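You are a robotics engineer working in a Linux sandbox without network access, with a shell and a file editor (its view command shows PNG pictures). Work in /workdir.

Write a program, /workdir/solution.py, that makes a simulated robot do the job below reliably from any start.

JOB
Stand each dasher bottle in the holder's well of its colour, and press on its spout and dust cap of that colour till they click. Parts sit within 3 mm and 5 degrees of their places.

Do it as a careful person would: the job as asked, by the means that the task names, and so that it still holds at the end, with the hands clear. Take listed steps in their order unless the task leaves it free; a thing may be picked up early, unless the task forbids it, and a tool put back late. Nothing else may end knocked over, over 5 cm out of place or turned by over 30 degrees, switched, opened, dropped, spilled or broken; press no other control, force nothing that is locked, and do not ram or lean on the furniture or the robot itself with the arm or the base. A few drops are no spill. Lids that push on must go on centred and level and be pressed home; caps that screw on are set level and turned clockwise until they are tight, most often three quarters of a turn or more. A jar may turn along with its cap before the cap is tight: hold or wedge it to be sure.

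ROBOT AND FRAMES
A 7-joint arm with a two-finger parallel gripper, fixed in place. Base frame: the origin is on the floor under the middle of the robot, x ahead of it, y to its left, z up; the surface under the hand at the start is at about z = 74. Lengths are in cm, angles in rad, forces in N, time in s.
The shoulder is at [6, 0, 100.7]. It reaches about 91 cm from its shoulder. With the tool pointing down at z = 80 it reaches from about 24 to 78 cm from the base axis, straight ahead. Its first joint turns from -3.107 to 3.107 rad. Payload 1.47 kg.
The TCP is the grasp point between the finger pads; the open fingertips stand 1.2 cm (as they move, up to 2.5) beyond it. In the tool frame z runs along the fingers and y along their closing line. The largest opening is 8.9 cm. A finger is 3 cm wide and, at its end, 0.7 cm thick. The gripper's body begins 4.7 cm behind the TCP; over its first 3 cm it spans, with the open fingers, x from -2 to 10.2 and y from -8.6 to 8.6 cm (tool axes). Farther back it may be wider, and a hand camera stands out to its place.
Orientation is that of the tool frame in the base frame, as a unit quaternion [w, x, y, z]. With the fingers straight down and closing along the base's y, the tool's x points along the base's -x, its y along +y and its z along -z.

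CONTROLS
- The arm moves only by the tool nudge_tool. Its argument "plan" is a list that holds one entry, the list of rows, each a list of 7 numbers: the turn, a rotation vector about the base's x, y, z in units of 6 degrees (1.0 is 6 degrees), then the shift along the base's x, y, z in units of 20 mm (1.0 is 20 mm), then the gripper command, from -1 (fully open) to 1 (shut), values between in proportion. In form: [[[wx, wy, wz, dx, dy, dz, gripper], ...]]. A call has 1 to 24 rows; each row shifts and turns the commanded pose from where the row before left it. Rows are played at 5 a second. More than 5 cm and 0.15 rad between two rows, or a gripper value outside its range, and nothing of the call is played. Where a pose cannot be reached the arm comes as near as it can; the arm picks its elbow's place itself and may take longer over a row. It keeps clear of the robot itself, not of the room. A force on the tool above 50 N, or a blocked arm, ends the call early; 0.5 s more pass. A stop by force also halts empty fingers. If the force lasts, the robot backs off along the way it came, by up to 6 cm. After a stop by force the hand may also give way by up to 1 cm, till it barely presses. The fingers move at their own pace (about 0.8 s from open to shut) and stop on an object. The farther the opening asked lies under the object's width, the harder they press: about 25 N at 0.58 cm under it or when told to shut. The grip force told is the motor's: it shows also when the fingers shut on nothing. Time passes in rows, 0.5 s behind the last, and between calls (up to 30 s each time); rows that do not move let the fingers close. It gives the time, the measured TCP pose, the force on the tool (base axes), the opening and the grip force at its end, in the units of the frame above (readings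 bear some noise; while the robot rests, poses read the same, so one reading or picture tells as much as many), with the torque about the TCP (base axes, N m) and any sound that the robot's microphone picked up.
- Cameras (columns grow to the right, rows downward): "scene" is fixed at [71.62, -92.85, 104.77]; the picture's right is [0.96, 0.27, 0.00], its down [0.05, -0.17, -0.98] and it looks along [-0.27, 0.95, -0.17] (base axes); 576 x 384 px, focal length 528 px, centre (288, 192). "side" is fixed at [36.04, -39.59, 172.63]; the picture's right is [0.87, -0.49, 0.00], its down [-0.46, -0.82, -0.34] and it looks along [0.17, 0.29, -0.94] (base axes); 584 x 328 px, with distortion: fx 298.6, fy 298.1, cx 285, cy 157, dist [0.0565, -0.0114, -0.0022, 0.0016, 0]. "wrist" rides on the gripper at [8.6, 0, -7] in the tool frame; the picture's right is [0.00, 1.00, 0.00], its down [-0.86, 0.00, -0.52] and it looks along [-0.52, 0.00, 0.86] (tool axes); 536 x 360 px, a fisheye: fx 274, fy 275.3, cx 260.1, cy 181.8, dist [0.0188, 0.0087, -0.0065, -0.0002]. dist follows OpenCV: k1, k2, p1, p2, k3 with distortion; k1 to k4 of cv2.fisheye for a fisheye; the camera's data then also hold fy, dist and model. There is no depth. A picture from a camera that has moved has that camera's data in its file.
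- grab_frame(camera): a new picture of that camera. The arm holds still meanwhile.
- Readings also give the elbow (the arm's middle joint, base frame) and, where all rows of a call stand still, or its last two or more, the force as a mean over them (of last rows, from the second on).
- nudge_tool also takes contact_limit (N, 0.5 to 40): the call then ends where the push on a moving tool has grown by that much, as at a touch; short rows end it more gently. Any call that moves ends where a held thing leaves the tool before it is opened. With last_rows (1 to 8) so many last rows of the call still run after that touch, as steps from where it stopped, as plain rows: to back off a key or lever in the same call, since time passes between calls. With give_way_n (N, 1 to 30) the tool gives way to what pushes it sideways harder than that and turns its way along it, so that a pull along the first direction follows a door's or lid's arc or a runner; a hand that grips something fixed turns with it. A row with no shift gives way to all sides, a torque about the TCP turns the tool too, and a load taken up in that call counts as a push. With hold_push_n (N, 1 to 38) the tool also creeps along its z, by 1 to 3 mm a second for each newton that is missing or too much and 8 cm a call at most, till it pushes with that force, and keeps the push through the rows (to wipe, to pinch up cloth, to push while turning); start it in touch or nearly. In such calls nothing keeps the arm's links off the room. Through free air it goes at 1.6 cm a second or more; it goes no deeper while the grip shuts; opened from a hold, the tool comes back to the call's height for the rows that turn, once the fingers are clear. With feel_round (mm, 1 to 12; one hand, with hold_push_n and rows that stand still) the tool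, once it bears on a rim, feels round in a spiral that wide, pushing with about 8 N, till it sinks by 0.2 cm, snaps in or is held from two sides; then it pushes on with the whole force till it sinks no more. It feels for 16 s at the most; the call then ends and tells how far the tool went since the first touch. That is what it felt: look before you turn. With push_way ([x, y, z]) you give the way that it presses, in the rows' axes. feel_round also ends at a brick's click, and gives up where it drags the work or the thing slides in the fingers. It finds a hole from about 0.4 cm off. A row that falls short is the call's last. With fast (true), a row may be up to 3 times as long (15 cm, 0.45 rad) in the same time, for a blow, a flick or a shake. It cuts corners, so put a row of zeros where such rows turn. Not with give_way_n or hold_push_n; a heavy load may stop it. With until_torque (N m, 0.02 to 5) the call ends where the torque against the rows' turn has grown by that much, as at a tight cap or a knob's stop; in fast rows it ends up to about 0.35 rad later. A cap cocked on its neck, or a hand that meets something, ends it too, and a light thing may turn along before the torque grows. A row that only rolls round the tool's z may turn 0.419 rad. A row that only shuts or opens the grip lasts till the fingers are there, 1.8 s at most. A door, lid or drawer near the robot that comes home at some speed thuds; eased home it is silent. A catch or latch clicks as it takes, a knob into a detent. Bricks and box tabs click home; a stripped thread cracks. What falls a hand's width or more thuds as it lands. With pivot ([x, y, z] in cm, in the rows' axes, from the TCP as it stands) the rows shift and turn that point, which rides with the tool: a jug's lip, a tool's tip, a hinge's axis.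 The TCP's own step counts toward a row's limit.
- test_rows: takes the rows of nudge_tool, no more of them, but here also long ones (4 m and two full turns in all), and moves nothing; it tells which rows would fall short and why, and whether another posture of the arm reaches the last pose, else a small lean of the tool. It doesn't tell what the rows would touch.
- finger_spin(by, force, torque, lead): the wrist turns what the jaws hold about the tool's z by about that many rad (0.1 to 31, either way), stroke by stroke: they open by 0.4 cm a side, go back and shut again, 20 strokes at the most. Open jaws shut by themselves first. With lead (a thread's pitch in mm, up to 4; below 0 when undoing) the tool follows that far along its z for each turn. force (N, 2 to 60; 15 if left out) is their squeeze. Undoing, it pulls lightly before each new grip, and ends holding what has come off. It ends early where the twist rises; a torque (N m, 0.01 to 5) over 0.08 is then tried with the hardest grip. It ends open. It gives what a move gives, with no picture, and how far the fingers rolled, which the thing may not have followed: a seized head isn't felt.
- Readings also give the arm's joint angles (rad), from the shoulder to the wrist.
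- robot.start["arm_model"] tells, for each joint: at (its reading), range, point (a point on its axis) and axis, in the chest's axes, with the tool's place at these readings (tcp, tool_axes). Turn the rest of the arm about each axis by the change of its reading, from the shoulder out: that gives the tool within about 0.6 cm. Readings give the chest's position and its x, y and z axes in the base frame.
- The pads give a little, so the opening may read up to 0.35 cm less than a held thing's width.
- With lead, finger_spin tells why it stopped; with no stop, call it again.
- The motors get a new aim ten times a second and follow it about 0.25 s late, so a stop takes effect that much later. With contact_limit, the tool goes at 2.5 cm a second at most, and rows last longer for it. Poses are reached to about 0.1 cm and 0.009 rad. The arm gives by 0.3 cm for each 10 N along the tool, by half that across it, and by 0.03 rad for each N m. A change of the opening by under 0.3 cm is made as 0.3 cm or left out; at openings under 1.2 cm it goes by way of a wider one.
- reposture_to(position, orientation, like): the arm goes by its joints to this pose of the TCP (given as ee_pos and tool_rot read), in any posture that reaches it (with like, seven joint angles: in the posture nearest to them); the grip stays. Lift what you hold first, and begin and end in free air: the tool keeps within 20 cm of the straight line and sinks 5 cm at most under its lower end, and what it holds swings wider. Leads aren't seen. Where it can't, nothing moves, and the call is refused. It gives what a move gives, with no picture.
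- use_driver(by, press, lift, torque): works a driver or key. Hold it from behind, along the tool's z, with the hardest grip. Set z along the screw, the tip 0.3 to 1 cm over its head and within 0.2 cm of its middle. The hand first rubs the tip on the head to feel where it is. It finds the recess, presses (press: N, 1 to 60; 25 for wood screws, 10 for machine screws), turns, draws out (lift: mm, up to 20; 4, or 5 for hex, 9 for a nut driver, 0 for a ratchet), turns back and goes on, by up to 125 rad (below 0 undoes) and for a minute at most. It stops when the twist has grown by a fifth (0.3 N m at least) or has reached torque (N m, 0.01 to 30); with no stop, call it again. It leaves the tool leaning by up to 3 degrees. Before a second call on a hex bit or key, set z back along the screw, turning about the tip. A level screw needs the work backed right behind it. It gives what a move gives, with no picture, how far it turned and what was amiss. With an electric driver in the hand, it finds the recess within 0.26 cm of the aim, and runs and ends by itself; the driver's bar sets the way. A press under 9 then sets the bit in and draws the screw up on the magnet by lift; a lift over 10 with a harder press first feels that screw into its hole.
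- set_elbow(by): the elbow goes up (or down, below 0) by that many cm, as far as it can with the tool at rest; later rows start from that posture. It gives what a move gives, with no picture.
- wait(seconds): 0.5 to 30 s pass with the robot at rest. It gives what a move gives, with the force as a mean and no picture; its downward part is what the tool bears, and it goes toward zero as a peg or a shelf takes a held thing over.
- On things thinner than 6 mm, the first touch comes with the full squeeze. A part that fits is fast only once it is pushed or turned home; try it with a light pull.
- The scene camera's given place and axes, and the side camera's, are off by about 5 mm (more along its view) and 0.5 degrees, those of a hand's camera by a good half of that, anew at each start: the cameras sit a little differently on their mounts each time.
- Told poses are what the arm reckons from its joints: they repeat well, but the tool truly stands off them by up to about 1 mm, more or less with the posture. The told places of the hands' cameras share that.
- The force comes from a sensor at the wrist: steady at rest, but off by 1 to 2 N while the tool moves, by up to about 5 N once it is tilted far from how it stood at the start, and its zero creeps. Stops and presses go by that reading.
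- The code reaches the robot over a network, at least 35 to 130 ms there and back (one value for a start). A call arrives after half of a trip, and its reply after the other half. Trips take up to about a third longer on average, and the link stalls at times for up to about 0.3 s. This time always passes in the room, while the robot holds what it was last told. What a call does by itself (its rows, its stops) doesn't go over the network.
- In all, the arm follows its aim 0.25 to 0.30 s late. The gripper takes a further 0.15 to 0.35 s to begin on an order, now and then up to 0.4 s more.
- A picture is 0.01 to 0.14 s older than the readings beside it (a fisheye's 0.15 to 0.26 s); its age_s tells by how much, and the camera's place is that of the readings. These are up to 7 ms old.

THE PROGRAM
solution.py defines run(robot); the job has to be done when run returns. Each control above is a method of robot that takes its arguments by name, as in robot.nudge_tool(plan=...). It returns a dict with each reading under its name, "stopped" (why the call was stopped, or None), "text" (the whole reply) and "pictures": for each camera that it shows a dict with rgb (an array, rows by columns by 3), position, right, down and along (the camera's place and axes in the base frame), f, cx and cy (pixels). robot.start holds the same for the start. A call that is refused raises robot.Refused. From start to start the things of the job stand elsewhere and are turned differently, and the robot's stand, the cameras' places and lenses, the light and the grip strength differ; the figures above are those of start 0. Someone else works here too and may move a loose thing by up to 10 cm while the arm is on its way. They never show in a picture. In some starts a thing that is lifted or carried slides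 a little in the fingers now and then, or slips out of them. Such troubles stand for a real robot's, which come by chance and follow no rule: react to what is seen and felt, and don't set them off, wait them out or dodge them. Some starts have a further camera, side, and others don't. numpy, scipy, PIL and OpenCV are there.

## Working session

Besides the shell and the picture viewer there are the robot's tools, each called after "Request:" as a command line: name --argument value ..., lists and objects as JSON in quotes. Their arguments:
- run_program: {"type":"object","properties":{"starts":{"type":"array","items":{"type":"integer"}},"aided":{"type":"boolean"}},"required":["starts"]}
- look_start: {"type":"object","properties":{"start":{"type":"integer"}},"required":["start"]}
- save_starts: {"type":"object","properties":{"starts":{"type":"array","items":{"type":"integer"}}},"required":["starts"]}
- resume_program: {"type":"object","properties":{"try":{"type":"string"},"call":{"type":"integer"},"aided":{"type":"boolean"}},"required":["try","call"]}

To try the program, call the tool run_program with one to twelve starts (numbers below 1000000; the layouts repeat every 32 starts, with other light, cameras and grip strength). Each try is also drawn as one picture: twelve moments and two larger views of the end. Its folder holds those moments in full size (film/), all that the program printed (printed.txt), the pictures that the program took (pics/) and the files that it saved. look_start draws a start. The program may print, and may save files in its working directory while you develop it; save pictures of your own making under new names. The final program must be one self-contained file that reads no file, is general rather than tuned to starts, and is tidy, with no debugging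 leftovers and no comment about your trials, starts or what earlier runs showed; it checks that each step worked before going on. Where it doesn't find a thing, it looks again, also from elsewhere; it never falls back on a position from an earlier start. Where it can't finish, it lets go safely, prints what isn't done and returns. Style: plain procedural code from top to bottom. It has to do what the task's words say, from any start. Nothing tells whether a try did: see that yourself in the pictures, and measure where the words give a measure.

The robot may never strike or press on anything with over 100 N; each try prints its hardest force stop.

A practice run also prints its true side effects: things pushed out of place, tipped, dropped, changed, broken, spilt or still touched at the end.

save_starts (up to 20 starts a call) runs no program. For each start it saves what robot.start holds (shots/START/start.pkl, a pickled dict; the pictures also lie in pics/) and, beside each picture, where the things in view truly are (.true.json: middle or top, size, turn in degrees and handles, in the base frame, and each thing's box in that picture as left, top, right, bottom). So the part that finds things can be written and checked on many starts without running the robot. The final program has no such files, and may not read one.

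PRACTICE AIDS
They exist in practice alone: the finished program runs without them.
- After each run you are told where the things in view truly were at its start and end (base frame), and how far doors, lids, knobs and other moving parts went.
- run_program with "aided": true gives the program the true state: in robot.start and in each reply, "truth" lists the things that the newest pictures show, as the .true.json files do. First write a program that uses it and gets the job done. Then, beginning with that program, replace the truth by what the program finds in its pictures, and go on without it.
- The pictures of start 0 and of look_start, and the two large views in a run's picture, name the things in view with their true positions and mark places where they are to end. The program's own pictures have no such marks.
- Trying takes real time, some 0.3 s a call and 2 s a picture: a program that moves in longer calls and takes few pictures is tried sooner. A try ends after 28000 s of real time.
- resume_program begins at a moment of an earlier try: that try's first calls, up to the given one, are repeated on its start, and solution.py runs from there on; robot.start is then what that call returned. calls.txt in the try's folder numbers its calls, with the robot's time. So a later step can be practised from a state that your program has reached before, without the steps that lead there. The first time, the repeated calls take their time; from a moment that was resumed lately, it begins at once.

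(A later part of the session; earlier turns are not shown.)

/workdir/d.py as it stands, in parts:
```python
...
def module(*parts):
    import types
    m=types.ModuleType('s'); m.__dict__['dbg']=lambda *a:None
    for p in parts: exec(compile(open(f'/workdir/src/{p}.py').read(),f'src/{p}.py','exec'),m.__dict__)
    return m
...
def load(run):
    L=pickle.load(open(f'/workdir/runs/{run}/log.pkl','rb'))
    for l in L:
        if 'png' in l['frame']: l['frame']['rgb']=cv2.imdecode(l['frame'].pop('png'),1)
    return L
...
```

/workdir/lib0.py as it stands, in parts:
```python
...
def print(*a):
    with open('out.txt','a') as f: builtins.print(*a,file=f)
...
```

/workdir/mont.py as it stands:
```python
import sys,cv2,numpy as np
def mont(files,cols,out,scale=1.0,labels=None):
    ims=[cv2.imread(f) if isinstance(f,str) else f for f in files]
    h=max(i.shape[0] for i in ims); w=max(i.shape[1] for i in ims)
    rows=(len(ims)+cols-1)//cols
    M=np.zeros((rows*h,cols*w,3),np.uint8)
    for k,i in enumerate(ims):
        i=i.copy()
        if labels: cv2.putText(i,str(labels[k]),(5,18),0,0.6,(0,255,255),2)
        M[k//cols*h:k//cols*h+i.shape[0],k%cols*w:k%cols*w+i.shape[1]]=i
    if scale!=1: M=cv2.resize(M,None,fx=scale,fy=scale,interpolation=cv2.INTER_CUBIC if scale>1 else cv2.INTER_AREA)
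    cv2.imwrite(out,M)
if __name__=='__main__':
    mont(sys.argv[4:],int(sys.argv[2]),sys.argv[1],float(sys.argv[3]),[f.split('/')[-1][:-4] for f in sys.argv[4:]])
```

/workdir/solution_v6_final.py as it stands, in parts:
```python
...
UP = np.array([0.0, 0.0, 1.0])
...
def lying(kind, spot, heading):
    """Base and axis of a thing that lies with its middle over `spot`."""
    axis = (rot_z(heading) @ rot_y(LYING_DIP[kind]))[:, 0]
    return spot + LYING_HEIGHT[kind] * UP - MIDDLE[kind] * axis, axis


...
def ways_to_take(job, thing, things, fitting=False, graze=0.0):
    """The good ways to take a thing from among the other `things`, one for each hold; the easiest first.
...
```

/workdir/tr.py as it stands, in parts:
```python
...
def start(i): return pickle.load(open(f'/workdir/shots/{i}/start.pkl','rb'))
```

View /workdir/runs/029_start217/film.png

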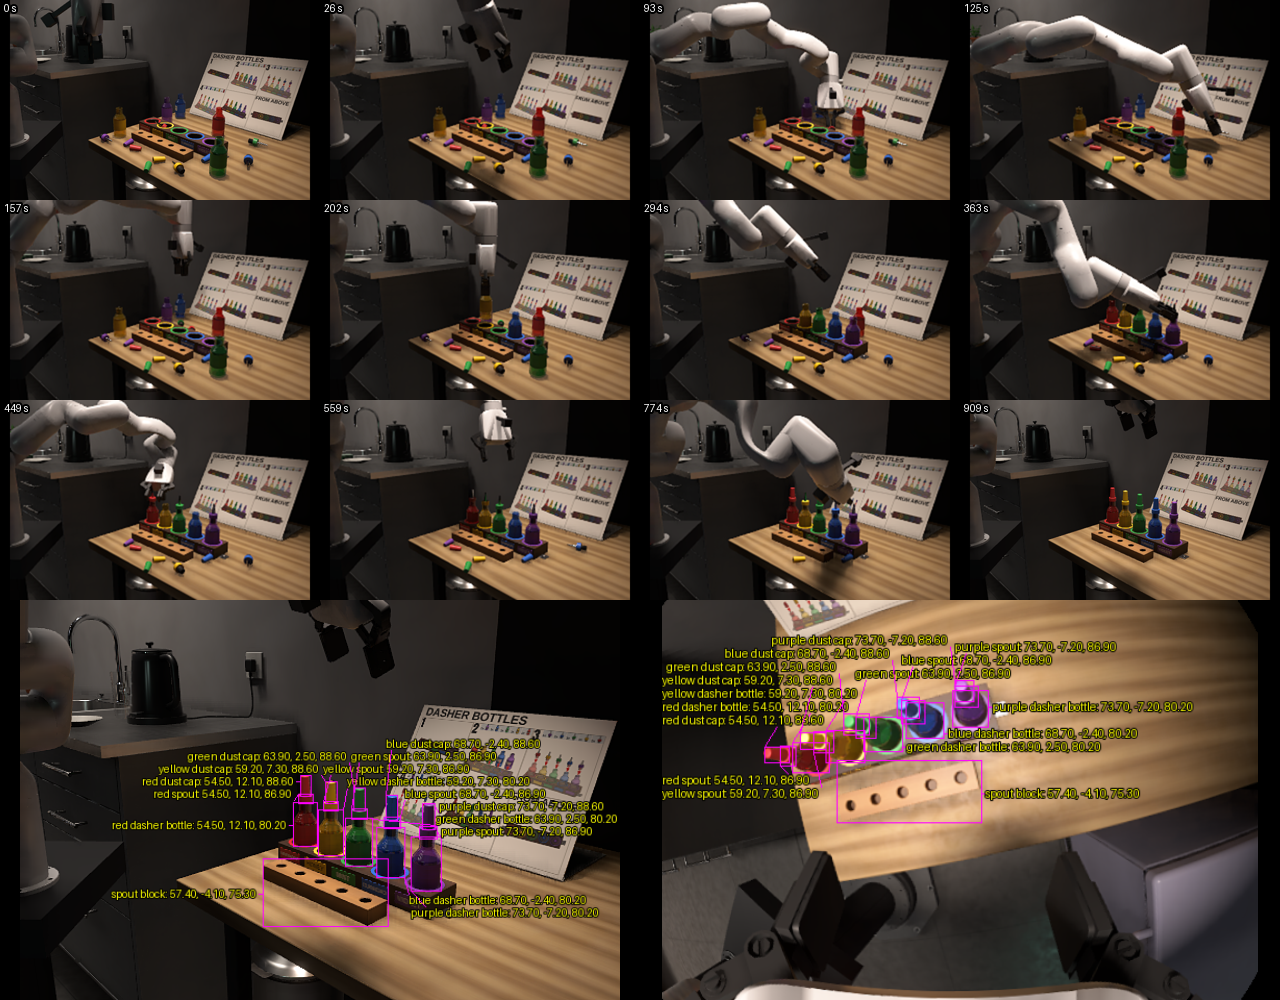

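Request:
run_program --starts '[200,201,202,203,204,205,206,207,208,209,210,211]'

```text
start 200: the program ran to its end; ended at 854 s after 448 calls; force stops 0; side effects: none; picture: runs/030_start200/film.png
truly, at the start (base frame, cm): red dasher bottle middle [47.4, 50.6, 79.2], turned -32.0 degrees; yellow dasher bottle middle [28.3, 49.8, 79.2], turned 92.0 degrees; green dasher bottle middle [55.6, 48.2, 79.2], turned -125.0 degrees; blue dasher bottle middle [35.1, 47.3, 79.2], turned -62.0 degrees; purple dasher bottle middle [71.4, 38.1, 79.2], turned -43.0 degrees; red spout middle [27.0, 26.2, 75.3], turned -83.0 degrees; red dust cap middle [50.3, 20.5, 74.8], turned 109.0 degrees; yellow spout middle [57.4, 37.1, 78.1], turned 155.0 degrees; yellow dust cap middle [25.4, 43.6, 74.8], turned -69.0 degrees; green spout middle [36.8, 19.9, 75.3], turned -99.0 degrees; green dust cap middle [63.6, 23.2, 74.8], turned 59.0 degrees; blue spout middle [71.7, 28.8, 75.3], turned -22.0 degrees; blue dust cap middle [60.1, 31.3, 74.8], turned -108.0 degrees; purple spout middle [30.1, 36.5, 78.1], turned 59.0 degrees; purple dust cap middle [30.3, 20.3, 74.8], turned -13.0 degrees; spout block middle [43.5, 27.7, 75.3], turned 0.0 degrees
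truly, at the end (base frame, cm): red dasher bottle middle [30.0, 37.1, 80.2], turned -32.0 degrees; yellow dasher bottle middle [36.7, 36.9, 80.2], turned 62.0 degrees; green dasher bottle middle [43.4, 36.9, 80.2], turned -125.0 degrees; blue dasher bottle middle [50.2, 37.0, 80.2], turned -76.0 degrees; purple dasher bottle middle [57.2, 37.1, 80.2], turned -41.0 degrees; red spout middle [30.0, 37.1, 86.9], turned 114.0 degrees; red dust cap middle [30.0, 37.1, 88.6], turned 105.0 degrees; yellow spout middle [36.7, 36.9, 86.9], turned 157.0 degrees; yellow dust cap middle [36.7, 36.9, 88.6], turned 73.0 degrees; green spout middle [43.4, 36.9, 86.9], turned 96.0 degrees; green dust cap middle [43.4, 36.9, 88.6], turned 120.0 degrees; blue spout middle [50.2, 37.0, 86.9], turned -145.0 degrees; blue dust cap middle [50.2, 37.0, 88.6], turned -37.0 degrees; purple spout middle [57.2, 37.1, 86.9], turned 106.0 degrees; purple dust cap middle [57.2, 37.1, 88.6], turned -43.0 degrees; spout block middle [43.5, 27.7, 75.3], turned 0.0 degrees
All bottles stand in their wells with spouts and dust caps on.

start 201: the program ran to its end; ended at 719 s after 368 calls; force stops 0; side effects: none; picture: runs/030_start201/film.png
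truly, at the start (base frame, cm): red dasher bottle middle [69.0, -14.4, 79.2], turned 110.0 degrees; yellow dasher bottle middle [47.2, 26.6, 79.2], turned -122.0 degrees; green dasher bottle middle [58.9, -17.5, 79.2], turned -68.0 degrees; blue dasher bottle middle [25.8, 4.0, 79.2], turned -12.0 degrees; purple dasher bottle middle [73.0, -4.4, 79.2], turned 177.0 degrees; red spout middle [57.5, 6.9, 75.3], turned -92.0 degrees; red dust cap middle [36.5, -12.2, 74.8], turned -97.0 degrees; yellow spout middle [50.3, -25.3, 75.3], turned -150.0 degrees; yellow dust cap middle [54.5, 22.1, 74.8], turned -150.0 degrees; green spout middle [45.4, 19.4, 75.3], turned 48.0 degrees; green dust cap middle [55.8, -22.5, 74.8], turned 147.0 degrees; blue spout middle [60.6, 18.2, 75.3], turned 110.0 degrees; blue dust cap middle [70.4, 9.2, 74.8], turned -103.0 degrees; purple spout middle [65.9, 2.0, 75.3], turned 127.0 degrees; purple dust cap middle [51.4, 15.9, 74.8], turned -29.0 degrees; spout block middle [43.3, -4.1, 75.3], turned -45.0 degrees
truly, at the end (base frame, cm): red dasher bottle middle [40.2, 12.1, 80.2], turned 140.0 degrees; yellow dasher bottle middle [45.0, 7.3, 80.2], turned -136.0 degrees; green dasher bottle middle [49.8, 2.6, 80.2], turned -53.0 degrees; blue dasher bottle middle [54.7, -2.4, 80.2], turned -27.0 degrees; purple dasher bottle middle [59.5, -7.2, 80.2], turned 176.0 degrees; red spout middle [40.2, 12.1, 86.9], turned 4.0 degrees; red dust cap middle [40.2, 12.1, 88.6], turned 27.0 degrees; yellow spout middle [45.0, 7.3, 86.9], turned 20.0 degrees; yellow dust cap middle [45.0, 7.3, 88.6], turned 49.0 degrees; green spout middle [49.8, 2.6, 86.9], turned 51.0 degrees; green dust cap middle [49.8, 2.6, 88.6], turned 54.0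 degrees; blue spout middle [54.7, -2.4, 86.9], turned 34.0 degrees; blue dust cap middle [54.7, -2.4, 88.6], turned 45.0 degrees; purple spout middle [59.5, -7.2, 86.9], turned 69.0 degrees; purple dust cap middle [59.5, -7.2, 88.6], turned 45.0 degrees; spout block middle [43.3, -4.1, 75.3], turned -45.0 degrees
All bottles stand in their wells with spouts and dust caps on.

start 202: the program ran to its end; ended at 813 s after 428 calls; force stops 0; side effects: none; picture: runs/030_start202/film.png
truly, at the start (base frame, cm): red dasher bottle middle [42.6, 54.9, 79.2], turned -148.0 degrees; yellow dasher bottle middle [53.5, 45.5, 79.2], turned 173.0 degrees; green dasher bottle middle [50.8, 36.2, 79.2], turned -110.0 degrees; blue dasher bottle middle [47.5, 49.1, 79.2], turned -135.0 degrees; purple dasher bottle middle [61.0, 36.6, 79.2], turned -132.0 degrees; red spout middle [32.5, 54.5, 75.3], turned 135.0 degrees; red dust cap middle [56.8, 31.0, 74.8], turned -37.0 degrees; yellow spout middle [52.8, 6.8, 75.3], turned -113.0 degrees; yellow dust cap middle [45.1, 39.9, 74.8], turned -51.0 degrees; green spout middle [49.4, 24.8, 78.1], turned 23.0 degrees; green dust cap middle [62.8, 25.0, 74.8], turned 119.0 degrees; blue spout middle [17.0, 26.4, 75.3], turned -180.0 degrees; blue dust cap middle [25.1, 21.7, 74.8], turned -163.0 degrees; purple spout middle [36.8, 12.4, 75.3], turned 126.0 degrees; purple dust cap middle [58.3, 17.8, 74.8], turned 172.0 degrees; spout block middle [32.7, 27.7, 75.3], turned -45.0 degrees
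truly, at the end (base frame, cm): red dasher bottle middle [29.7, 43.9, 80.2], turned -150.0 degrees; yellow dasher bottle middle [34.4, 39.0, 80.2], turned -172.0 degrees; green dasher bottle middle [39.2, 34.2, 80.2], turned -93.0 degrees; blue dasher bottle middle [44.1, 29.4, 80.2], turned -135.0 degrees; purple dasher bottle middle [48.9, 24.6, 80.2], turned -133.0 degrees; red spout middle [29.7, 43.9, 86.9], turned 111.0 degrees; red dust cap middle [29.7, 43.9, 88.6], turned 103.0 degrees; yellow spout middle [34.4, 39.0, 86.9], turned 111.0 degrees; yellow dust cap middle [34.4, 39.0, 88.6], turned 40.0 degrees; green spout middle [39.2, 34.2, 86.9], turned 53.0 degrees; green dust cap middle [39.2, 34.2, 88.6], turned 2.0 degrees; blue spout middle [44.1, 29.4, 86.9], turned -96.0 degrees; blue dust cap middle [44.1, 29.4, 88.6], turned -95.0 degrees; purple spout middle [48.9, 24.6, 86.9], turned -85.0 degrees; purple dust cap middle [48.9, 24.6, 88.6], turned -52.0 degrees; spout block middle [32.7, 27.7, 75.3], turned -45.0 degrees
All bottles stand in their wells with spouts and dust caps on.

start 203: the program ran to its end; ended at 951 s after 495 calls; force stops 0; side effects: none; picture: runs/030_start203/film.png
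truly, at the start (base frame, cm): red dasher bottle middle [72.6, 12.6, 79.2], turned 63.0 degrees; yellow dasher bottle middle [57.0, 32.8, 79.2], turned 134.0 degrees; green dasher bottle middle [54.1, 42.3, 79.2], turned -173.0 degrees; blue dasher bottle middle [47.8, 52.1, 79.2], turned -138.0 degrees; purple dasher bottle middle [42.8, 45.4, 79.2], turned 40.0 degrees; red spout middle [29.6, 18.1, 75.3], turned -101.0 degrees; red dust cap middle [54.1, 8.0, 74.8], turned 128.0 degrees; yellow spout middle [53.7, -1.1, 75.3], turned 20.0 degrees; yellow dust cap middle [36.6, 43.5, 74.8], turned 168.0 degrees; green spout middle [24.0, 30.1, 75.3], turned 133.0 degrees; green dust cap middle [39.5, 11.8, 74.8], turned 76.0 degrees; blue spout middle [61.1, 38.9, 75.3], turned 168.0 degrees; blue dust cap middle [55.1, 26.2, 74.8], turned 40.0 degrees; purple spout middle [47.0, 2.9, 75.3], turned 172.0 degrees; purple dust cap middle [30.0, 35.0, 74.8], turned -118.0 degrees; spout block middle [39.7, 20.7, 75.3], turned -45.0 degrees
truly, at the end (base frame, cm): red dasher bottle middle [36.7, 36.9, 80.2], turned 93.0 degrees; yellow dasher bottle middle [41.5, 32.1, 80.2], turned 149.0 degrees; green dasher bottle middle [46.3, 27.3, 80.2], turned 172.0 degrees; blue dasher bottle middle [51.0, 22.4, 80.2], turned -168.0 degrees; purple dasher bottle middle [56.0, 17.7, 80.2], turned 10.0 degrees; red spout middle [36.7, 36.9, 86.9], turned 97.0 degrees; red dust cap middle [36.7, 36.9, 88.6], turned 126.0 degrees; yellow spout middle [41.5, 32.1, 86.9], turned 95.0 degrees; yellow dust cap middle [41.5, 32.1, 88.6], turned -142.0 degrees; green spout middle [46.3, 27.3, 86.9], turned -7.0 degrees; green dust cap middle [46.3, 27.3, 88.6], turned -113.0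 degrees; blue spout middle [51.0, 22.4, 86.9], turned -128.0 degrees; blue dust cap middle [51.0, 22.4, 88.6], turned -80.0 degrees; purple spout middle [56.0, 17.7, 86.9], turned -173.0 degrees; purple dust cap middle [56.0, 17.7, 88.6], turned -64.0 degrees; spout block middle [39.7, 20.7, 75.3], turned -45.0 degrees
All bottles stand in their wells with spouts and dust caps on.

start 204: the program ran to its end; ended at 878 s after 433 calls; force stops 0; side effects: none; picture: runs/030_start204/film.png
truly, at the start (base frame, cm): red dasher bottle middle [48.9, 62.5, 79.2], turned 105.0 degrees; yellow dasher bottle middle [11.1, 65.7, 79.2], turned 92.0 degrees; green dasher bottle middle [31.0, 59.8, 79.2], turned -156.0 degrees; blue dasher bottle middle [20.9, 59.8, 79.2], turned 169.0 degrees; purple dasher bottle middle [12.0, 55.3, 79.2], turned 16.0 degrees; red spout middle [22.4, 52.3, 75.3], turned 67.0 degrees; red dust cap middle [32.0, 31.7, 74.8], turned 179.0 degrees; yellow spout middle [40.4, 60.5, 75.3], turned 24.0 degrees; yellow dust cap middle [17.5, 27.5, 74.8], turned -141.0 degrees; green spout middle [49.3, 51.7, 75.3], turned 0.0 degrees; green dust cap middle [51.1, 55.6, 74.8], turned 2.0 degrees; blue spout middle [24.8, 29.6, 75.3], turned -140.0 degrees; blue dust cap middle [41.5, 31.1, 74.8], turned 18.0 degrees; purple spout middle [42.8, 40.5, 75.3], turned -139.0 degrees; purple dust cap middle [11.1, 33.6, 74.8], turned 59.0 degrees; spout block middle [28.5, 37.7, 75.3], turned 0.0 degrees
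truly, at the end (base frame, cm): red dasher bottle middle [14.8, 47.0, 80.2], turned 120.0 degrees; yellow dasher bottle middle [21.8, 46.9, 80.2], turned 77.0 degrees; green dasher bottle middle [28.5, 47.1, 80.2], turned -156.0 degrees; blue dasher bottle middle [35.4, 46.9, 80.2], turned 154.0 degrees; purple dasher bottle middle [42.1, 47.1, 80.2], turned -15.0 degrees; red spout middle [14.8, 47.0, 86.9], turned 127.0 degrees; red dust cap middle [14.8, 47.0, 88.6], turned 140.0 degrees; yellow spout middle [21.8, 46.9, 86.9], turned 113.0 degrees; yellow dust cap middle [21.8, 46.9, 88.6], turned 142.0 degrees; green spout middle [28.5, 47.1, 86.9], turned 27.0 degrees; green dust cap middle [28.5, 47.1, 88.6], turned -83.0 degrees; blue spout middle [35.4, 46.9, 86.9], turned -129.0 degrees; blue dust cap middle [35.4, 46.9, 88.6], turned -100.0 degrees; purple spout middle [42.1, 47.1, 86.9], turned -39.0 degrees; purple dust cap middle [42.1, 47.1, 88.6], turned -23.0 degrees; spout block middle [28.5, 37.7, 75.3], turned 0.0 degrees
All bottles stand in their wells with spouts and dust caps on.

start 205: the program ran to its end; ended at 791 s after 419 calls; force stops 0; side effects: none; picture: runs/030_start205/film.png
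truly, at the start (base frame, cm): red dasher bottle middle [72.1, 11.1, 79.2], turned -92.0 degrees; yellow dasher bottle middle [40.4, 13.4, 79.2], turned -136.0 degrees; green dasher bottle middle [83.1, -2.5, 79.2], turned -83.0 degrees; blue dasher bottle middle [62.9, 13.4, 79.2], turned -163.0 degrees; purple dasher bottle middle [70.5, 0.2, 79.2], turned -43.0 degrees; red spout middle [57.1, -24.0, 75.3], turned -155.0 degrees; red dust cap middle [36.0, -3.3, 74.8], turned 17.0 degrees; yellow spout middle [67.9, -21.9, 75.3], turned -80.0 degrees; yellow dust cap middle [40.1, -8.3, 74.8], turned -53.0 degrees; green spout middle [49.5, -15.1, 75.3], turned 144.0 degrees; green dust cap middle [72.5, -7.9, 74.8], turned -125.0 degrees; blue spout middle [64.7, 24.5, 75.3], turned 35.0 degrees; blue dust cap middle [60.1, -17.0, 74.8], turned -76.0 degrees; purple spout middle [79.6, 7.1, 75.3], turned 13.0 degrees; purple dust cap middle [34.2, 5.3, 74.8], turned 159.0 degrees; spout block middle [50.3, -4.1, 75.3], turned -45.0 degrees
truly, at the end (base frame, cm): red dasher bottle middle [47.2, 12.2, 80.2], turned -63.0 degrees; yellow dasher bottle middle [52.1, 7.4, 80.2], turned -151.0 degrees; green dasher bottle middle [56.9, 2.4, 80.2], turned -83.0 degrees; blue dasher bottle middle [61.6, -2.4, 80.2], turned -177.0 degrees; purple dasher bottle middle [66.5, -7.2, 80.2], turned -43.0 degrees; red spout middle [47.2, 12.2, 86.9], turned 55.0 degrees; red dust cap middle [47.2, 12.2, 88.6], turned 77.0 degrees; yellow spout middle [52.1, 7.4, 86.9], turned 32.0 degrees; yellow dust cap middle [52.1, 7.4, 88.6], turned 93.0 degrees; green spout middle [56.9, 2.4, 86.9], turned 70.0 degrees; green dust cap middle [56.9, 2.4, 88.6], turned 52.0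 degrees; blue spout middle [61.6, -2.4, 86.9], turned 68.0 degrees; blue dust cap middle [61.6, -2.4, 88.6], turned 88.0 degrees; purple spout middle [66.5, -7.2, 86.9], turned -98.0 degrees; purple dust cap middle [66.5, -7.2, 88.6], turned 51.0 degrees; spout block middle [50.3, -4.1, 75.3], turned -45.0 degrees
All bottles stand in their wells with spouts and dust caps on.

start 206: the program ran to its end; ended at 1318 s after 607 calls; force stops 0; side effects: none; picture: runs/030_start206/film.png
truly, at the start (base frame, cm): red dasher bottle middle [39.1, 8.3, 79.2], turned 29.0 degrees; yellow dasher bottle middle [62.5, 6.4, 79.2], turned -12.0 degrees; green dasher bottle middle [54.1, -19.6, 79.2], turned -21.0 degrees; blue dasher bottle middle [83.3, -6.6, 79.2], turned -50.0 degrees; purple dasher bottle middle [56.7, 15.8, 79.2], turned 79.0 degrees; red spout middle [37.5, -4.9, 75.3], turned 108.0 degrees; red dust cap middle [55.7, 23.4, 74.8], turned 40.0 degrees; yellow spout middle [67.7, 14.7, 75.3], turned -159.0 degrees; yellow dust cap middle [45.1, -7.5, 74.8], turned 3.0 degrees; green spout middle [32.4, 3.7, 75.3], turned 129.0 degrees; green dust cap middle [72.1, -8.8, 75.0], turned 49.0 degrees; blue spout middle [63.5, -11.8, 75.3], turned -148.0 degrees; blue dust cap middle [66.4, -20.1, 74.8], turned 32.0 degrees; purple spout middle [75.9, -1.1, 75.3], turned -161.0 degrees; purple dust cap middle [51.1, -12.8, 74.8], turned -21.0 degrees; dasher bottle leaflet middle [81.9, 25.6, 87.3], turned -45.0 degrees
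truly, at the end (base frame, cm): red dasher bottle middle [47.4, 12.1, 80.2], turned 26.0 degrees; yellow dasher bottle middle [52.2, 7.3, 80.2], turned 105.0 degrees; green dasher bottle middle [56.9, 2.4, 80.2], turned 13.0 degrees; blue dasher bottle middle [61.7, -2.4, 80.2], turned -50.0 degrees; purple dasher bottle middle [66.4, -7.1, 80.2], turned 48.0 degrees; red spout middle [47.4, 12.1, 86.9], turned -26.0 degrees; red dust cap middle [47.4, 12.1, 88.6], turned -9.0 degrees; yellow spout middle [52.2, 7.3, 86.9], turned 12.0 degrees; yellow dust cap middle [52.2, 7.3, 88.6], turned 51.0 degrees; green spout middle [56.9, 2.4, 86.9], turned -85.0 degrees; green dust cap middle [56.9, 2.4, 88.6], turned 106.0 degrees; blue spout middle [91.2, -3.8, 75.3], turned -55.0 degrees; blue dust cap middle [66.4, -20.1, 74.8], turned 32.0 degrees; purple spout middle [66.4, -7.1, 86.9], turned 154.0 degrees; purple dust cap middle [66.4, -7.1, 88.6], turned 161.0 degrees; spout block middle [50.3, -4.1, 75.3], turned -45.0 degrees
The yellow bottle slipped out of the fingers.
The yellow bottle slipped out of the fingers.
The red bottle slipped out of the fingers.
The red bottle was not picked up.
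The yellow spout slipped out of the fingers.
The red dust cap slipped out of the fingers.
Not done: blue spout, blue dust cap

start 207: the program ran to its end; ended at 914 s after 450 calls; force stops 0; side effects: none; picture: runs/030_start207/film.png
truly, at the start (base frame, cm): red dasher bottle middle [49.3, 34.4, 79.2], turned 162.0 degrees; yellow dasher bottle middle [22.0, 59.7, 79.2], turned -110.0 degrees; green dasher bottle middle [66.4, 53.6, 79.2], turned -44.0 degrees; blue dasher bottle middle [26.2, 68.9, 79.2], turned 85.0 degrees; purple dasher bottle middle [37.5, 67.6, 79.2], turned 131.0 degrees; red spout middle [19.7, 49.0, 75.3], turned 154.0 degrees; red dust cap middle [39.0, 58.8, 74.8], turned 56.0 degrees; yellow spout middle [53.9, 70.4, 75.3], turned -128.0 degrees; yellow dust cap middle [41.6, 36.9, 74.8], turned -140.0 degrees; green spout middle [21.6, 40.9, 75.3], turned -6.0 degrees; green dust cap middle [58.6, 48.4, 74.8], turned -92.0 degrees; blue spout middle [32.9, 43.9, 77.9], turned -92.0 degrees; blue dust cap middle [56.3, 46.2, 74.8], turned 146.0 degrees; purple spout middle [29.0, 35.6, 75.3], turned -135.0 degrees; purple dust cap middle [62.6, 42.4, 74.8], turned -166.0 degrees; spout block middle [37.7, 43.8, 75.3], turned -2.0 degrees
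truly, at the end (base frame, cm): red dasher bottle middle [25.0, 52.0, 80.2], turned -167.0 degrees; yellow dasher bottle middle [31.8, 52.0, 80.2], turned -128.0 degrees; green dasher bottle middle [38.4, 51.9, 80.2], turned -14.0 degrees; blue dasher bottle middle [45.3, 51.9, 80.2], turned 70.0 degrees; purple dasher bottle middle [52.1, 52.0, 80.2], turned 116.0 degrees; red spout middle [25.0, 52.0, 86.9], turned -127.0 degrees; red dust cap middle [25.0, 52.0, 88.6], turned 127.0 degrees; yellow spout middle [31.8, 52.0, 86.9], turned -41.0 degrees; yellow dust cap middle [31.8, 52.0, 88.6], turned -56.0 degrees; green spout middle [38.4, 51.9, 86.9], turned -92.0 degrees; green dust cap middle [38.4, 51.9, 88.6], turned 146.0 degrees; blue spout middle [45.3, 51.9, 86.9], turned -63.0 degrees; blue dust cap middle [45.3, 51.9, 88.6], turned -36.0 degrees; purple spout middle [52.1, 52.0, 86.9], turned -127.0 degrees; purple dust cap middle [52.1, 52.0, 88.6], turned -40.0 degrees; spout block middle [37.7, 43.8, 75.3], turned -2.0 degrees
All bottles stand in their wells with spouts and dust caps on.

start 208: the program ran to its end; ended at 811 s after 434 calls; force stops 0; side effects: none; picture: runs/030_start208/film.png
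truly, at the start (base frame, cm): red dasher bottle middle [62.2, -27.5, 79.2], turned -39.0 degrees; yellow dasher bottle middle [34.1, 5.0, 79.2], turned -70.0 degrees; green dasher bottle middle [56.0, 18.3, 79.2], turned 110.0 degrees; blue dasher bottle middle [71.4, 2.6, 79.2], turned -97.0 degrees; purple dasher bottle middle [79.9, -17.6, 79.2], turned 146.0 degrees; red spout middle [38.3, 12.5, 75.3], turned 129.0 degrees; red dust cap middle [48.1, -19.5, 74.8], turned 23.0 degrees; yellow spout middle [69.7, -21.5, 75.3], turned 97.0 degrees; yellow dust cap middle [57.6, -19.0, 74.8], turned -96.0 degrees; green spout middle [57.3, 5.0, 75.3], turned -179.0 degrees; green dust cap middle [55.3, -24.1, 74.8], turned 146.0 degrees; blue spout middle [79.5, -3.0, 75.3], turned 2.0 degrees; blue dust cap middle [45.4, -15.6, 74.8], turned 23.0 degrees; purple spout middle [63.5, 11.0, 75.3], turned -167.0 degrees; purple dust cap middle [35.2, -7.6, 74.8], turned -85.0 degrees
truly, at the end (base frame, cm): red dasher bottle middle [43.7, 8.6, 80.2], turned 7.0 degrees; yellow dasher bottle middle [48.6, 3.7, 80.2], turned -71.0 degrees; green dasher bottle middle [53.3, -1.1, 80.2], turned 95.0 degrees; blue dasher bottle middle [58.2, -5.9, 80.2], turned -112.0 degrees; purple dasher bottle middle [63.1, -10.7, 80.2], turned 131.0 degrees; red spout middle [43.7, 8.6, 86.9], turned -25.0 degrees; red dust cap middle [43.7, 8.6, 88.6], turned 47.0 degrees; yellow spout middle [48.6, 3.7, 86.9], turned -23.0 degrees; yellow dust cap middle [48.6, 3.7, 88.6], turned 31.0 degrees; green spout middle [53.3, -1.1, 86.9], turned -82.0 degrees; green dust cap middle [53.3, -1.1, 88.6], turned 65.0 degrees; blue spout middle [58.2, -5.9, 86.9], turned 71.0 degrees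; blue dust cap middle [58.2, -5.9, 88.6], turned -100.0 degrees; purple spout middle [63.1, -10.7, 86.9], turned 174.0 degrees; purple dust cap middle [63.1, -10.7, 88.6], turned 71.0 degrees; spout block middle [46.8, -7.6, 75.3], turned -45.0 degrees
All bottles stand in their wells with spouts and dust caps on.

start 209: the program ran to its end; ended at 828 s after 435 calls; force stops 0; side effects: none; picture: runs/030_start209/film.png
truly, at the start (base frame, cm): red dasher bottle middle [65.6, 43.6, 79.2], turned -112.0 degrees; yellow dasher bottle middle [41.1, 68.7, 79.2], turned -31.0 degrees; green dasher bottle middle [50.4, 26.2, 79.2], turned -126.0 degrees; blue dasher bottle middle [50.7, 50.8, 79.2], turned 154.0 degrees; purple dasher bottle middle [56.8, 54.9, 79.2], turned -113.0 degrees; red spout middle [34.4, 54.0, 78.1], turned 35.0 degrees; red dust cap middle [35.7, 30.2, 74.8], turned 177.0 degrees; yellow spout middle [22.0, 36.8, 75.3], turned 170.0 degrees; yellow dust cap middle [32.6, 67.2, 74.8], turned 173.0 degrees; green spout middle [43.1, 54.4, 75.3], turned 109.0 degrees; green dust cap middle [28.3, 34.0, 74.8], turned -141.0 degrees; blue spout middle [54.9, 33.4, 75.3], turned -86.0 degrees; blue dust cap middle [16.9, 46.7, 74.8], turned 155.0 degrees; purple spout middle [25.2, 63.4, 75.3], turned 89.0 degrees; purple dust cap middle [42.7, 27.5, 74.8], turned -61.0 degrees; spout block middle [32.7, 41.9, 75.3], turned -45.0 degrees
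truly, at the end (base frame, cm): red dasher bottle middle [29.7, 58.0, 80.2], turned -77.0 degrees; yellow dasher bottle middle [34.5, 53.2, 80.2], turned -31.0 degrees; green dasher bottle middle [39.2, 48.3, 80.2], turned -93.0 degrees; blue dasher bottle middle [44.0, 43.6, 80.2], turned 154.0 degrees; purple dasher bottle middle [48.8, 38.9, 80.2], turned -127.0 degrees; red spout middle [29.7, 58.0, 86.9], turned 6.0 degrees; red dust cap middle [29.7, 58.0, 88.6], turned 167.0 degrees; yellow spout middle [34.5, 53.2, 86.9], turned -158.0 degrees; yellow dust cap middle [34.5, 53.2, 88.6], turned -163.0 degrees; green spout middle [39.2, 48.3, 86.9], turned -107.0 degrees; green dust cap middle [39.2, 48.3, 88.6], turned -155.0 degrees; blue spout middle [44.0, 43.6, 86.9], turned -120.0 degrees; blue dust cap middle [44.0, 43.6, 88.6], turned -127.0 degrees; purple spout middle [48.8, 38.9, 86.9], turned 179.0 degrees; purple dust cap middle [48.8, 38.9, 88.6], turned -154.0 degrees; spout block middle [32.7, 41.9, 75.3], turned -45.0 degrees
All bottles stand in their wells with spouts and dust caps on.

start 210: the program ran to its end; ended at 815 s after 427 calls; force stops 0; side effects: none; picture: runs/030_start210/film.png
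truly, at the start (base frame, cm): red dasher bottle middle [55.2, 51.2, 79.2], turned -27.0 degrees; yellow dasher bottle middle [47.4, 45.8, 79.2], turned -152.0 degrees; green dasher bottle middle [56.5, 38.3, 79.2], turned 30.0 degrees; blue dasher bottle middle [44.7, 38.6, 79.2], turned 77.0 degrees; purple dasher bottle middle [70.7, 40.2, 79.2], turned 44.0 degrees; red spout middle [56.7, 16.7, 75.3], turned 167.0 degrees; red dust cap middle [65.6, 20.3, 74.8], turned 7.0 degrees; yellow spout middle [36.1, 47.0, 75.3], turned 69.0 degrees; yellow dust cap middle [49.9, 17.6, 74.8], turned -31.0 degrees; green spout middle [39.9, 11.6, 75.3], turned -149.0 degrees; green dust cap middle [27.5, 19.9, 74.8], turned 106.0 degrees; blue spout middle [29.6, 27.7, 75.3], turned -25.0 degrees; blue dust cap middle [30.5, 15.4, 74.8], turned 50.0 degrees; purple spout middle [67.1, 14.3, 75.3], turned -157.0 degrees; purple dust cap middle [55.4, 12.4, 74.8], turned 123.0 degrees; spout block middle [48.5, 22.7, 75.3], turned 0.0 degrees
truly, at the end (base frame, cm): red dasher bottle middle [34.8, 32.0, 80.2], turned 4.0 degrees; yellow dasher bottle middle [41.6, 32.0, 80.2], turned -153.0 degrees; green dasher bottle middle [48.6, 32.1, 80.2], turned 29.0 degrees; blue dasher bottle middle [55.2, 31.9, 80.2], turned 63.0 degrees; purple dasher bottle middle [62.1, 32.1, 80.2], turned 45.0 degrees; red spout middle [34.8, 32.0, 86.9], turned 84.0 degrees; red dust cap middle [34.8, 32.0, 88.6], turned 66.0 degrees; yellow spout middle [41.6, 32.0, 86.9], turned 66.0 degrees; yellow dust cap middle [41.6, 32.0, 88.6], turned 87.0 degrees; green spout middle [48.6, 32.1, 86.9], turned 112.0 degrees; green dust cap middle [48.6, 32.1, 88.6], turned -58.0 degrees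; blue spout middle [55.2, 31.9, 86.9], turned -158.0 degrees; blue dust cap middle [55.2, 31.9, 88.6], turned 91.0 degrees; purple spout middle [62.1, 32.1, 86.9], turned -70.0 degrees; purple dust cap middle [62.1, 32.1, 88.6], turned -97.0 degrees; spout block middle [48.5, 22.7, 75.3], turned 0.0 degrees
All bottles stand in their wells with spouts and dust caps on.

start 211: the program ran to its end; ended at 782 s after 407 calls; force stops 0; side effects: none; picture: runs/030_start211/film.png
truly, at the start (base frame, cm): red dasher bottle middle [53.1, 56.0, 79.2], turned 94.0 degrees; yellow dasher bottle middle [27.9, 54.5, 79.2], turned 179.0 degrees; green dasher bottle middle [38.5, 55.3, 79.2], turned -125.0 degrees; blue dasher bottle middle [42.0, 20.1, 79.2], turned 169.0 degrees; purple dasher bottle middle [63.6, 54.5, 79.2], turned -146.0 degrees; red spout middle [51.4, 42.4, 75.3], turned 118.0 degrees; red dust cap middle [32.7, 19.0, 74.8], turned 3.0 degrees; yellow spout middle [68.4, 39.3, 75.3], turned -40.0 degrees; yellow dust cap middle [26.4, 22.5, 74.8], turned 10.0 degrees; green spout middle [21.5, 36.0, 75.3], turned -148.0 degrees; green dust cap middle [42.3, 49.2, 74.8], turned -17.0 degrees; blue spout middle [31.7, 45.7, 75.3], turned 67.0 degrees; blue dust cap middle [59.2, 18.4, 74.8], turned 160.0 degrees; purple spout middle [48.5, 20.8, 75.3], turned -170.0 degrees; purple dust cap middle [26.2, 27.8, 74.8], turned 178.0 degrees; spout block middle [43.5, 27.7, 75.3], turned 0.0 degrees
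truly, at the end (base frame, cm): red dasher bottle middle [30.0, 37.1, 80.2], turned 125.0 degrees; yellow dasher bottle middle [36.8, 37.1, 80.2], turned 149.0 degrees; green dasher bottle middle [43.6, 37.1, 80.2], turned -140.0 degrees; blue dasher bottle middle [50.4, 37.1, 80.2], turned -176.0 degrees; purple dasher bottle middle [57.1, 36.9, 80.2], turned -145.0 degrees; red spout middle [30.0, 37.1, 86.9], turned 100.0 degrees; red dust cap middle [30.0, 37.1, 88.6], turned 122.0 degrees; yellow spout middle [36.8, 37.1, 86.9], turned 114.0 degrees; yellow dust cap middle [36.8, 37.1, 88.6], turned 107.0 degrees; green spout middle [43.6, 37.1, 86.9], turned -53.0 degrees; green dust cap middle [43.6, 37.1, 88.6], turned 116.0 degrees; blue spout middle [50.4, 37.1, 86.9], turned -84.0 degrees; blue dust cap middle [50.4, 37.1, 88.6], turned -44.0 degrees; purple spout middle [57.1, 36.9, 86.9], turned -141.0 degrees; purple dust cap middle [57.1, 36.9, 88.6], turned -98.0 degrees; spout block middle [43.5, 27.7, 75.3], turned 0.0 degrees
All bottles stand in their wells with spouts and dust caps on.
```

View /workdir/runs/030_start206/film.png

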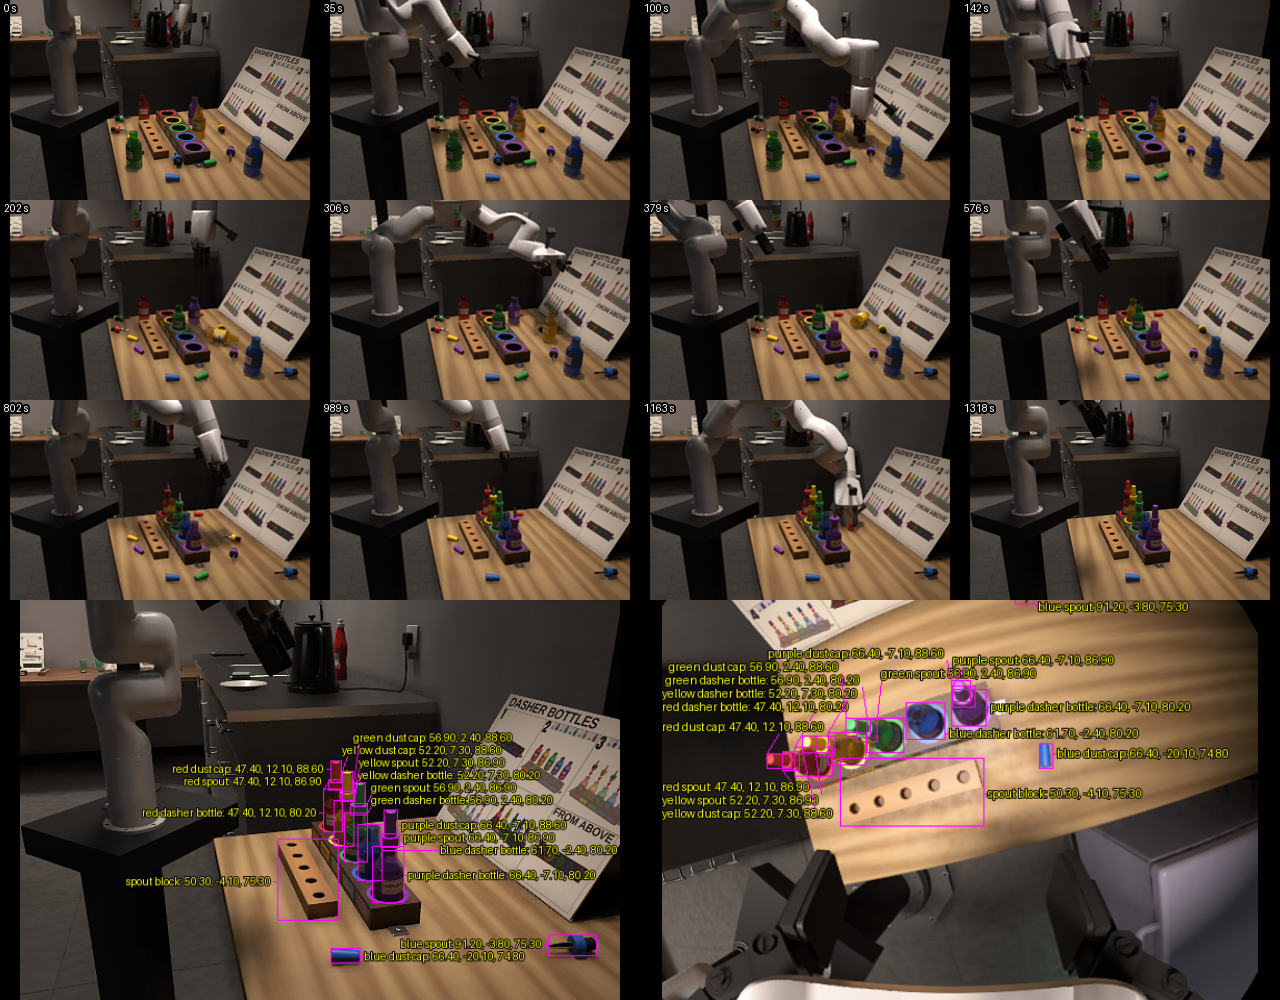

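```bash
cd /workdir; ls runs/030_start206; ls runs/030_start206/pics | wc -l; head -5 runs/030_start206/calls.txt | cut -c1-250; cat runs/030_start206/printed.txt
```

```text
calls.txt
film
film.png
pics
printed.txt
solution.py
180
1 1.4 s nudge_tool
2 5.0 s reposture_to
3 6.2 s wait
4 6.3 s grab_frame
5 9.0 s reposture_to
The yellow bottle slipped out of the fingers.
The yellow bottle slipped out of the fingers.
The red bottle slipped out of the fingers.
The red bottle was not picked up.
The yellow spout slipped out of the fingers.
The red dust cap slipped out of the fingers.
Not done: blue spout, blue dust cap
```

```bash
cd /workdir; ls runs | grep -E "start(14|46|78)$"; ls runs/030_start206/pics | tail -4; cat runs/030_start206/pics/$(ls runs/030_start206/pics | grep json | tail -1) | head -c 900; echo; tail -45 runs/030_start206/calls.txt | awk '{printf "%s %s %s; ", $1,$2,$4}'; cat sim.py | head -70
```

```text
009_start14
013_start14
018_start46
022_start78
658_wrist.json
658_wrist.png
661_wrist.json
661_wrist.png
{"position": [59.79, -15.99, 113.99], "right": [0.4881, -0.8565, -0.1677], "down": [-0.8599, -0.5049, 0.0754], "along": [-0.1492, 0.1073, -0.983], "f": 274.0, "cx": 260.1, "cy": 181.8, "fy": 275.3, "dist": [0.0188, 0.0087, -0.0065, -0.0002], "model": "fisheye", "age_s": 0.257}
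556 1228.8 nudge_tool; 557 1230.1 nudge_tool; 558 1232.2 nudge_tool; 559 1238.3 nudge_tool; 560 1242.0 reposture_to; 561 1243.4 nudge_tool; 562 1244.6 wait; 563 1244.7 grab_frame; 564 1246.3 nudge_tool; 565 1248.2 reposture_to; 566 1249.3 nudge_tool; 567 1251.5 nudge_tool; 568 1252.7 wait; 569 1252.8 grab_frame; 570 1256.1 nudge_tool; 571 1257.5 nudge_tool; 572 1259.2 nudge_tool; 573 1264.0 nudge_tool; 574 1264.8 nudge_tool; 575 1270.3 nudge_tool; 576 1271.5 nudge_tool; 577 1272.7 nudge_tool; 578 1273.8 nudge_tool; 579 1275.2 nudge_tool; 580 1278.0 nudge_tool; 581 1279.4 nudge_tool; 582 1281.5 nudge_tool; 583 1286.9 nudge_tool; 584 1292.1 nudge_tool; 585 1293.8 nudge_tool; 586 1295.0 wait; 587 1295.0 grab_frame; 588 1297.2 reposture_to; 589 1298.6 wait; 590 1298.7 grab_frame; 591 1301.3 reposture_to; 592 1302.5 wait; 593 1302.6 grab_frame; 594 1305.3 reposture_to; 595 1306.5 wait; 596 1306.6 grab_frame; 597 1308.8 reposture_to; 598 1310.0 wait; 599 1310.1 grab_frame; 600 1317.5 nudge_tool; """offline kinematic simulation of planner + motion on true layouts"""
from d import *
import json, copy
from scipy.spatial.transform import Rotation
s=module('p1','p2','p3','p4','p5','p6')
norm,unit,UP=s.norm,s.unit,s.UP
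VERB=False
def show_way(w):
    if w is None: return '---'
    return f"{w.hold.label} w={w.hold.width} open={w.opening:.1f} cost={w.cost:.1f}" + (f" SHIFT to {w.spot.base} cost {w.spot.cost:.1f}" if w.spot else '')
s.show_way=show_way; s.compare=lambda *a:None
def dbg(*a,level=1):
    if VERB>level: print('  ',*a)
    if level==0 and a[0]!='PLAN': EV.append(' '.join(map(str,a))[:80])
    if a[0]=='route' and level==0: pass
    if a[0]=='PLAN' and ('SHIFT' in a[3] or a[3]=='---'): EV.append(f"{a[1][0]}{a[2][0]}:{a[3].split(' w=')[0]}|{a[3].split('cost=')[-1][:3]}")
    if a[0]=='route' and level: HT.append(a[2][1].max())
s.dbg=dbg
class Fake:
    class Refused(Exception): pass
    def __init__(f,job):
        f.job=job; f.pose=(np.array([41.7,0,114.]),s.tool_frame(0.,0.)); f.q=s.posture(f.pose); f.w=8.88; f.rows=0; f.worst=9
    def reply(f,stopped=None,**k):
        return dict(ee_pos=f.pose[0].copy(),tool_rot=np.roll(Rotation.from_matrix(f.pose[1]).as_quat(),1),opening=f.w,stopped=stopped,heard=None,**{'joint angles':f.q},**k)
    def nudge_tool(f,plan,contact_limit=None):
        job=f.job
        for r in plan[0]:
            f.rows+=1
            p=(f.pose[0]+2*np.array(r[3:6]),s.rot_about(np.radians(6)*np.array(r[:3]))@f.pose[1])
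            q=s.posture(p,f.q)
            if q is None or s.unlikeness(q,f.q)>1: EV.append('OUT OF REACH'); VERB and print('   OOR',f.q,'->',q,p[0]); return f.reply(**{'out of reach':1})
            f.pose,f.q=p,q
            f.w=(1-r[6])/2*8.88
            if r[6]>0.99: f.w=f.width
            if contact_limit and job.held and f.stop is not None and p[0][2]<f.stop: return f.reply('contact')
            pts=p[0]+s.hand_points(round(f.w,2))[0]@p[1].T
            oth=[t for t in s.located(job) if t is not f.cur and not (t.home and t.colour==f.cur.colour)]
            g=min(s.distance(job,pts,oth).min(),pts[:,2].min()-74)
            if g<0: EV.append(f'HIT {g:.1f}'); VERB and print('   HIT',g,p[0],s.hand_points(round(f.w,2))[0][s.distance(job,pts,oth).argmin()],[(t.colour,t.kind) for t in oth if s.thing_distance(t,pts).min()<0],[n for n,b in job.fittings.items() if s.box_distance(b,pts).min()<0])
        return f.reply()
    def reposture_to(f,position,orientation,like):
        f.pose=(np.array(position),Rotation.from_quat(np.roll(orientation,-1)).as_matrix()); f.q=np.array(like); return f.reply()
    def wait(f,seconds): return f.reply()
def patch():
    s.take_picture=lambda job:'pic'
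    s.refit=lambda job,t,pic,margin:SimpleNamespace(kind=t.kind,base=t.base,axis=t.axis,match=0.7)
    s.seems_gone=lambda *a:False
    s.survey=lambda job,pics=():EV.append('SURVEY')
    s.feel_for_seat=lambda job,target,side: s.move(job,s.pose_for(job.hold,target,UP,side))
    s.press_home=lambda *a:True
    take=s.take; sd=s.set_down; ins=s.inspect
    def take2(job,t,way): job.robot.width=way.hold.width; job.robot.stop=None; return take(job,t,way)
    def sd2(job,spot): job.robot.stop=s.pose_for(job.hold,spot.base,spot.axis,spot.side)[0][2]; sd(job,spot); job.robot.stop=None
    def ins2(job,t): job.robot.cur=t; return ins(job,t)
    s.take,s.set_down,s.inspect=take2,sd2,ins2
patch()
def simulate(job):
    global EV,HT
    EV=[];HT=[]; job.robot=Fake(job); job.clicked=False; job.grip=-1.; job.floor=86.5; job.just_surveyed=True; job.held=None
    s.note(job,job.robot.reply()); job.aim=job.pose; n=0; t0=time.time()
    while t:=s.next_thing(job):
        n+=1
        if not s.handle(job,t): s.survey(job)
    return dict(n=n,left=[t.colour+' '+t.kind for t in job.things if not t.home],ev=EV,top=np.round([np.mean(HT),max(HT)]),rows=job.robot.rows,t=round(time.time()-t0))
if __name__=='__main__':
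    a=sys.argv[1:]
    if a[0]=='-v': VERB=int(a[1]); a=a[2:]
    for i in map(int,a):
        job,T=pickle.load(open(f'/tmp/job{i}.pkl','rb'))
        print(f'{i:2d}',*simulate(job).values(),flush=True)
```

```bash
cd /workdir; export OMP_NUM_THREADS=1; ls /tmp/job*.pkl | wc -l; cat > w13.py <<'E'
"""reach map for lying parts"""
from d import *
import copy
s=module('p1','p2','p3','p4','p5','p6'); norm,unit,UP=s.norm,s.unit,s.UP; s.dbg=lambda *a,**k:None
job,T=pickle.load(open('/tmp/job14.pkl','rb'))
job.fittings.pop('board')
for t in job.things: t.base=None
for kind in ('spout','dust cap','bottle'):
    t=[t for t in job.things if t.kind==kind][0]
    for x in (86,88,90,91,92,93,94,95,96):
        out=[]
        for h in range(0,360,30):
            t.base,t.axis=s.lying(kind,np.array([x,0,74.]),np.radians(h))
            w=s.ways_to_take(job,t,[])
            out.append('  -- ' if not w else f'{w[0].cost:5.1f}')
        print(kind,x,*out,flush=True)
    t.base=None
E
time python3 w13.py; python3 - <<'E'
import pickle
s=pickle.load(open('/workdir/shots/52/start.pkl','rb'))
print(s['arm_model'])
E
```

```text
13
spout 86   0.3   0.4   1.6   1.5   1.5   0.1   0.0   0.1   1.5   1.5   1.6   0.4
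spout 88   0.3   0.4   2.0   1.5   2.0   0.5   0.0   0.5   2.0   1.5   2.0   0.4
spout 90   0.3   0.7   2.3   1.8   2.3   0.7   0.3   0.7   2.3   1.8   2.3   0.7
spout 91   0.3   1.2   2.6   1.9   2.4   1.2   0.3   1.2   2.4   1.9   2.6   1.2
spout 92   0.5   2.2   3.2   1.9   2.7   3.0   0.6   3.0   2.7   1.9   3.2   2.2
spout 93   1.1   3.1   --    2.2   3.4   3.1   1.1   3.1   3.4   2.2   --    3.1
spout 94   2.0   3.6   --    2.8   --    3.6   --    3.6   --    2.8   --    3.6
spout 95   --    --    --    --    --    --    --    --    --    --    --    -- 
spout 96   --    --    --    --    --    --    --    --    --    --    --    -- 
dust cap 86   0.3   0.4   1.7   1.5   1.5   0.1   0.0   0.1   1.5   1.5   1.7   0.4
dust cap 88   0.3   0.4   1.7   1.6   1.7   0.2   0.0   0.2   1.7   1.6   1.7   0.4
dust cap 90   0.3   1.9   2.0   1.6   1.9   0.6   0.1   0.6   1.9   1.6   2.0   1.9
dust cap 91   0.7   1.9   2.3   1.7   2.1   1.0   0.3   1.0   2.1   1.7   2.3   1.9
dust cap 92   1.6   2.2   2.8   1.7   2.4   2.4   0.4   2.4   2.4   1.7   2.8   2.2
dust cap 93   1.6   2.7   --    1.9   2.9   3.5   0.8   --    2.9   1.9   --    2.7
dust cap 94   1.9   4.0   --    2.4   --    4.0   2.1   --    --    2.4   --    4.0
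dust cap 95   2.4   --    --    --    --    --    --    --    --    --    --    -- 
dust cap 96   --    --    --    --    --    --    --    --    --    --    --    -- 
bottle 86   1.0   1.0   --    --    2.2   0.1   0.0   0.1   2.2   --    --    1.0
bottle 88   1.0   1.5   --    --    --    0.3   0.0   0.3   --    --    --    1.5
bottle 90   1.3   1.7   --    --    --    1.0   0.2   1.0   --    --    --    1.7
bottle 91   1.3   1.9   --    --    --    1.0   0.7   1.0   --    --    --    1.9
bottle 92   1.4   2.2   --    --    --    1.4   1.0   1.4   --    --    --    2.2
bottle 93   1.5   --    --    --    --    1.5   1.0   1.5   --    --    --    -- 
bottle 94   2.0   --    --    --    --    1.5   1.0   1.5   --    --    --    -- 
bottle 95   --    --    --    --    --    1.9   1.3   1.9   --    --    --    -- 
bottle 96   --    --    --    --    --    --    1.3   --    --    --    --    -- 
{'at': [0.83322, -0.21537, 0.02356, 2.10975, 0.00576, 1.24739, -2.28743], 'range': [[-3.05433, 3.05433], [-2.02458, 2.05949], [-3.05433, 3.05433], [-0.05236, 3.15905], [-3.05433, 3.05433], [-1.65806, 3.10669], [-3.05433, 3.05433]], 'point': [[6.0, 0.0, 0.0], [6.0, 0.0, 0.0], [1.79, -4.63, 28.62], [5.15, -0.76, 29.74], [28.05, 25.62, 26.2], [28.05, 25.62, 26.2], [33.04, 31.36, 16.49]], 'axis': [[0.0, 0.0, 1.0], [-0.7401, 0.6725, 0.0], [-0.1437, -0.1581, 0.9769], [-0.7554, 0.6553, -0.0051], [0.6224, 0.7151, -0.3181], [-0.7542, 0.6567, 0.0004], [-0.0005, 0.0, -1.0]], 'slides': [False, False, False, False, False, False, False], 'tcp': [33.03, 31.36, 1.51], 'tool_axes': [[-1.0, -0.0003, 0.0005], [-0.0003, 1.0, 0.0], [-0.0005, 0.0, -1.0]]}
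real	2m17.294s
user	2m14.475s
sys	0m0.133s
```

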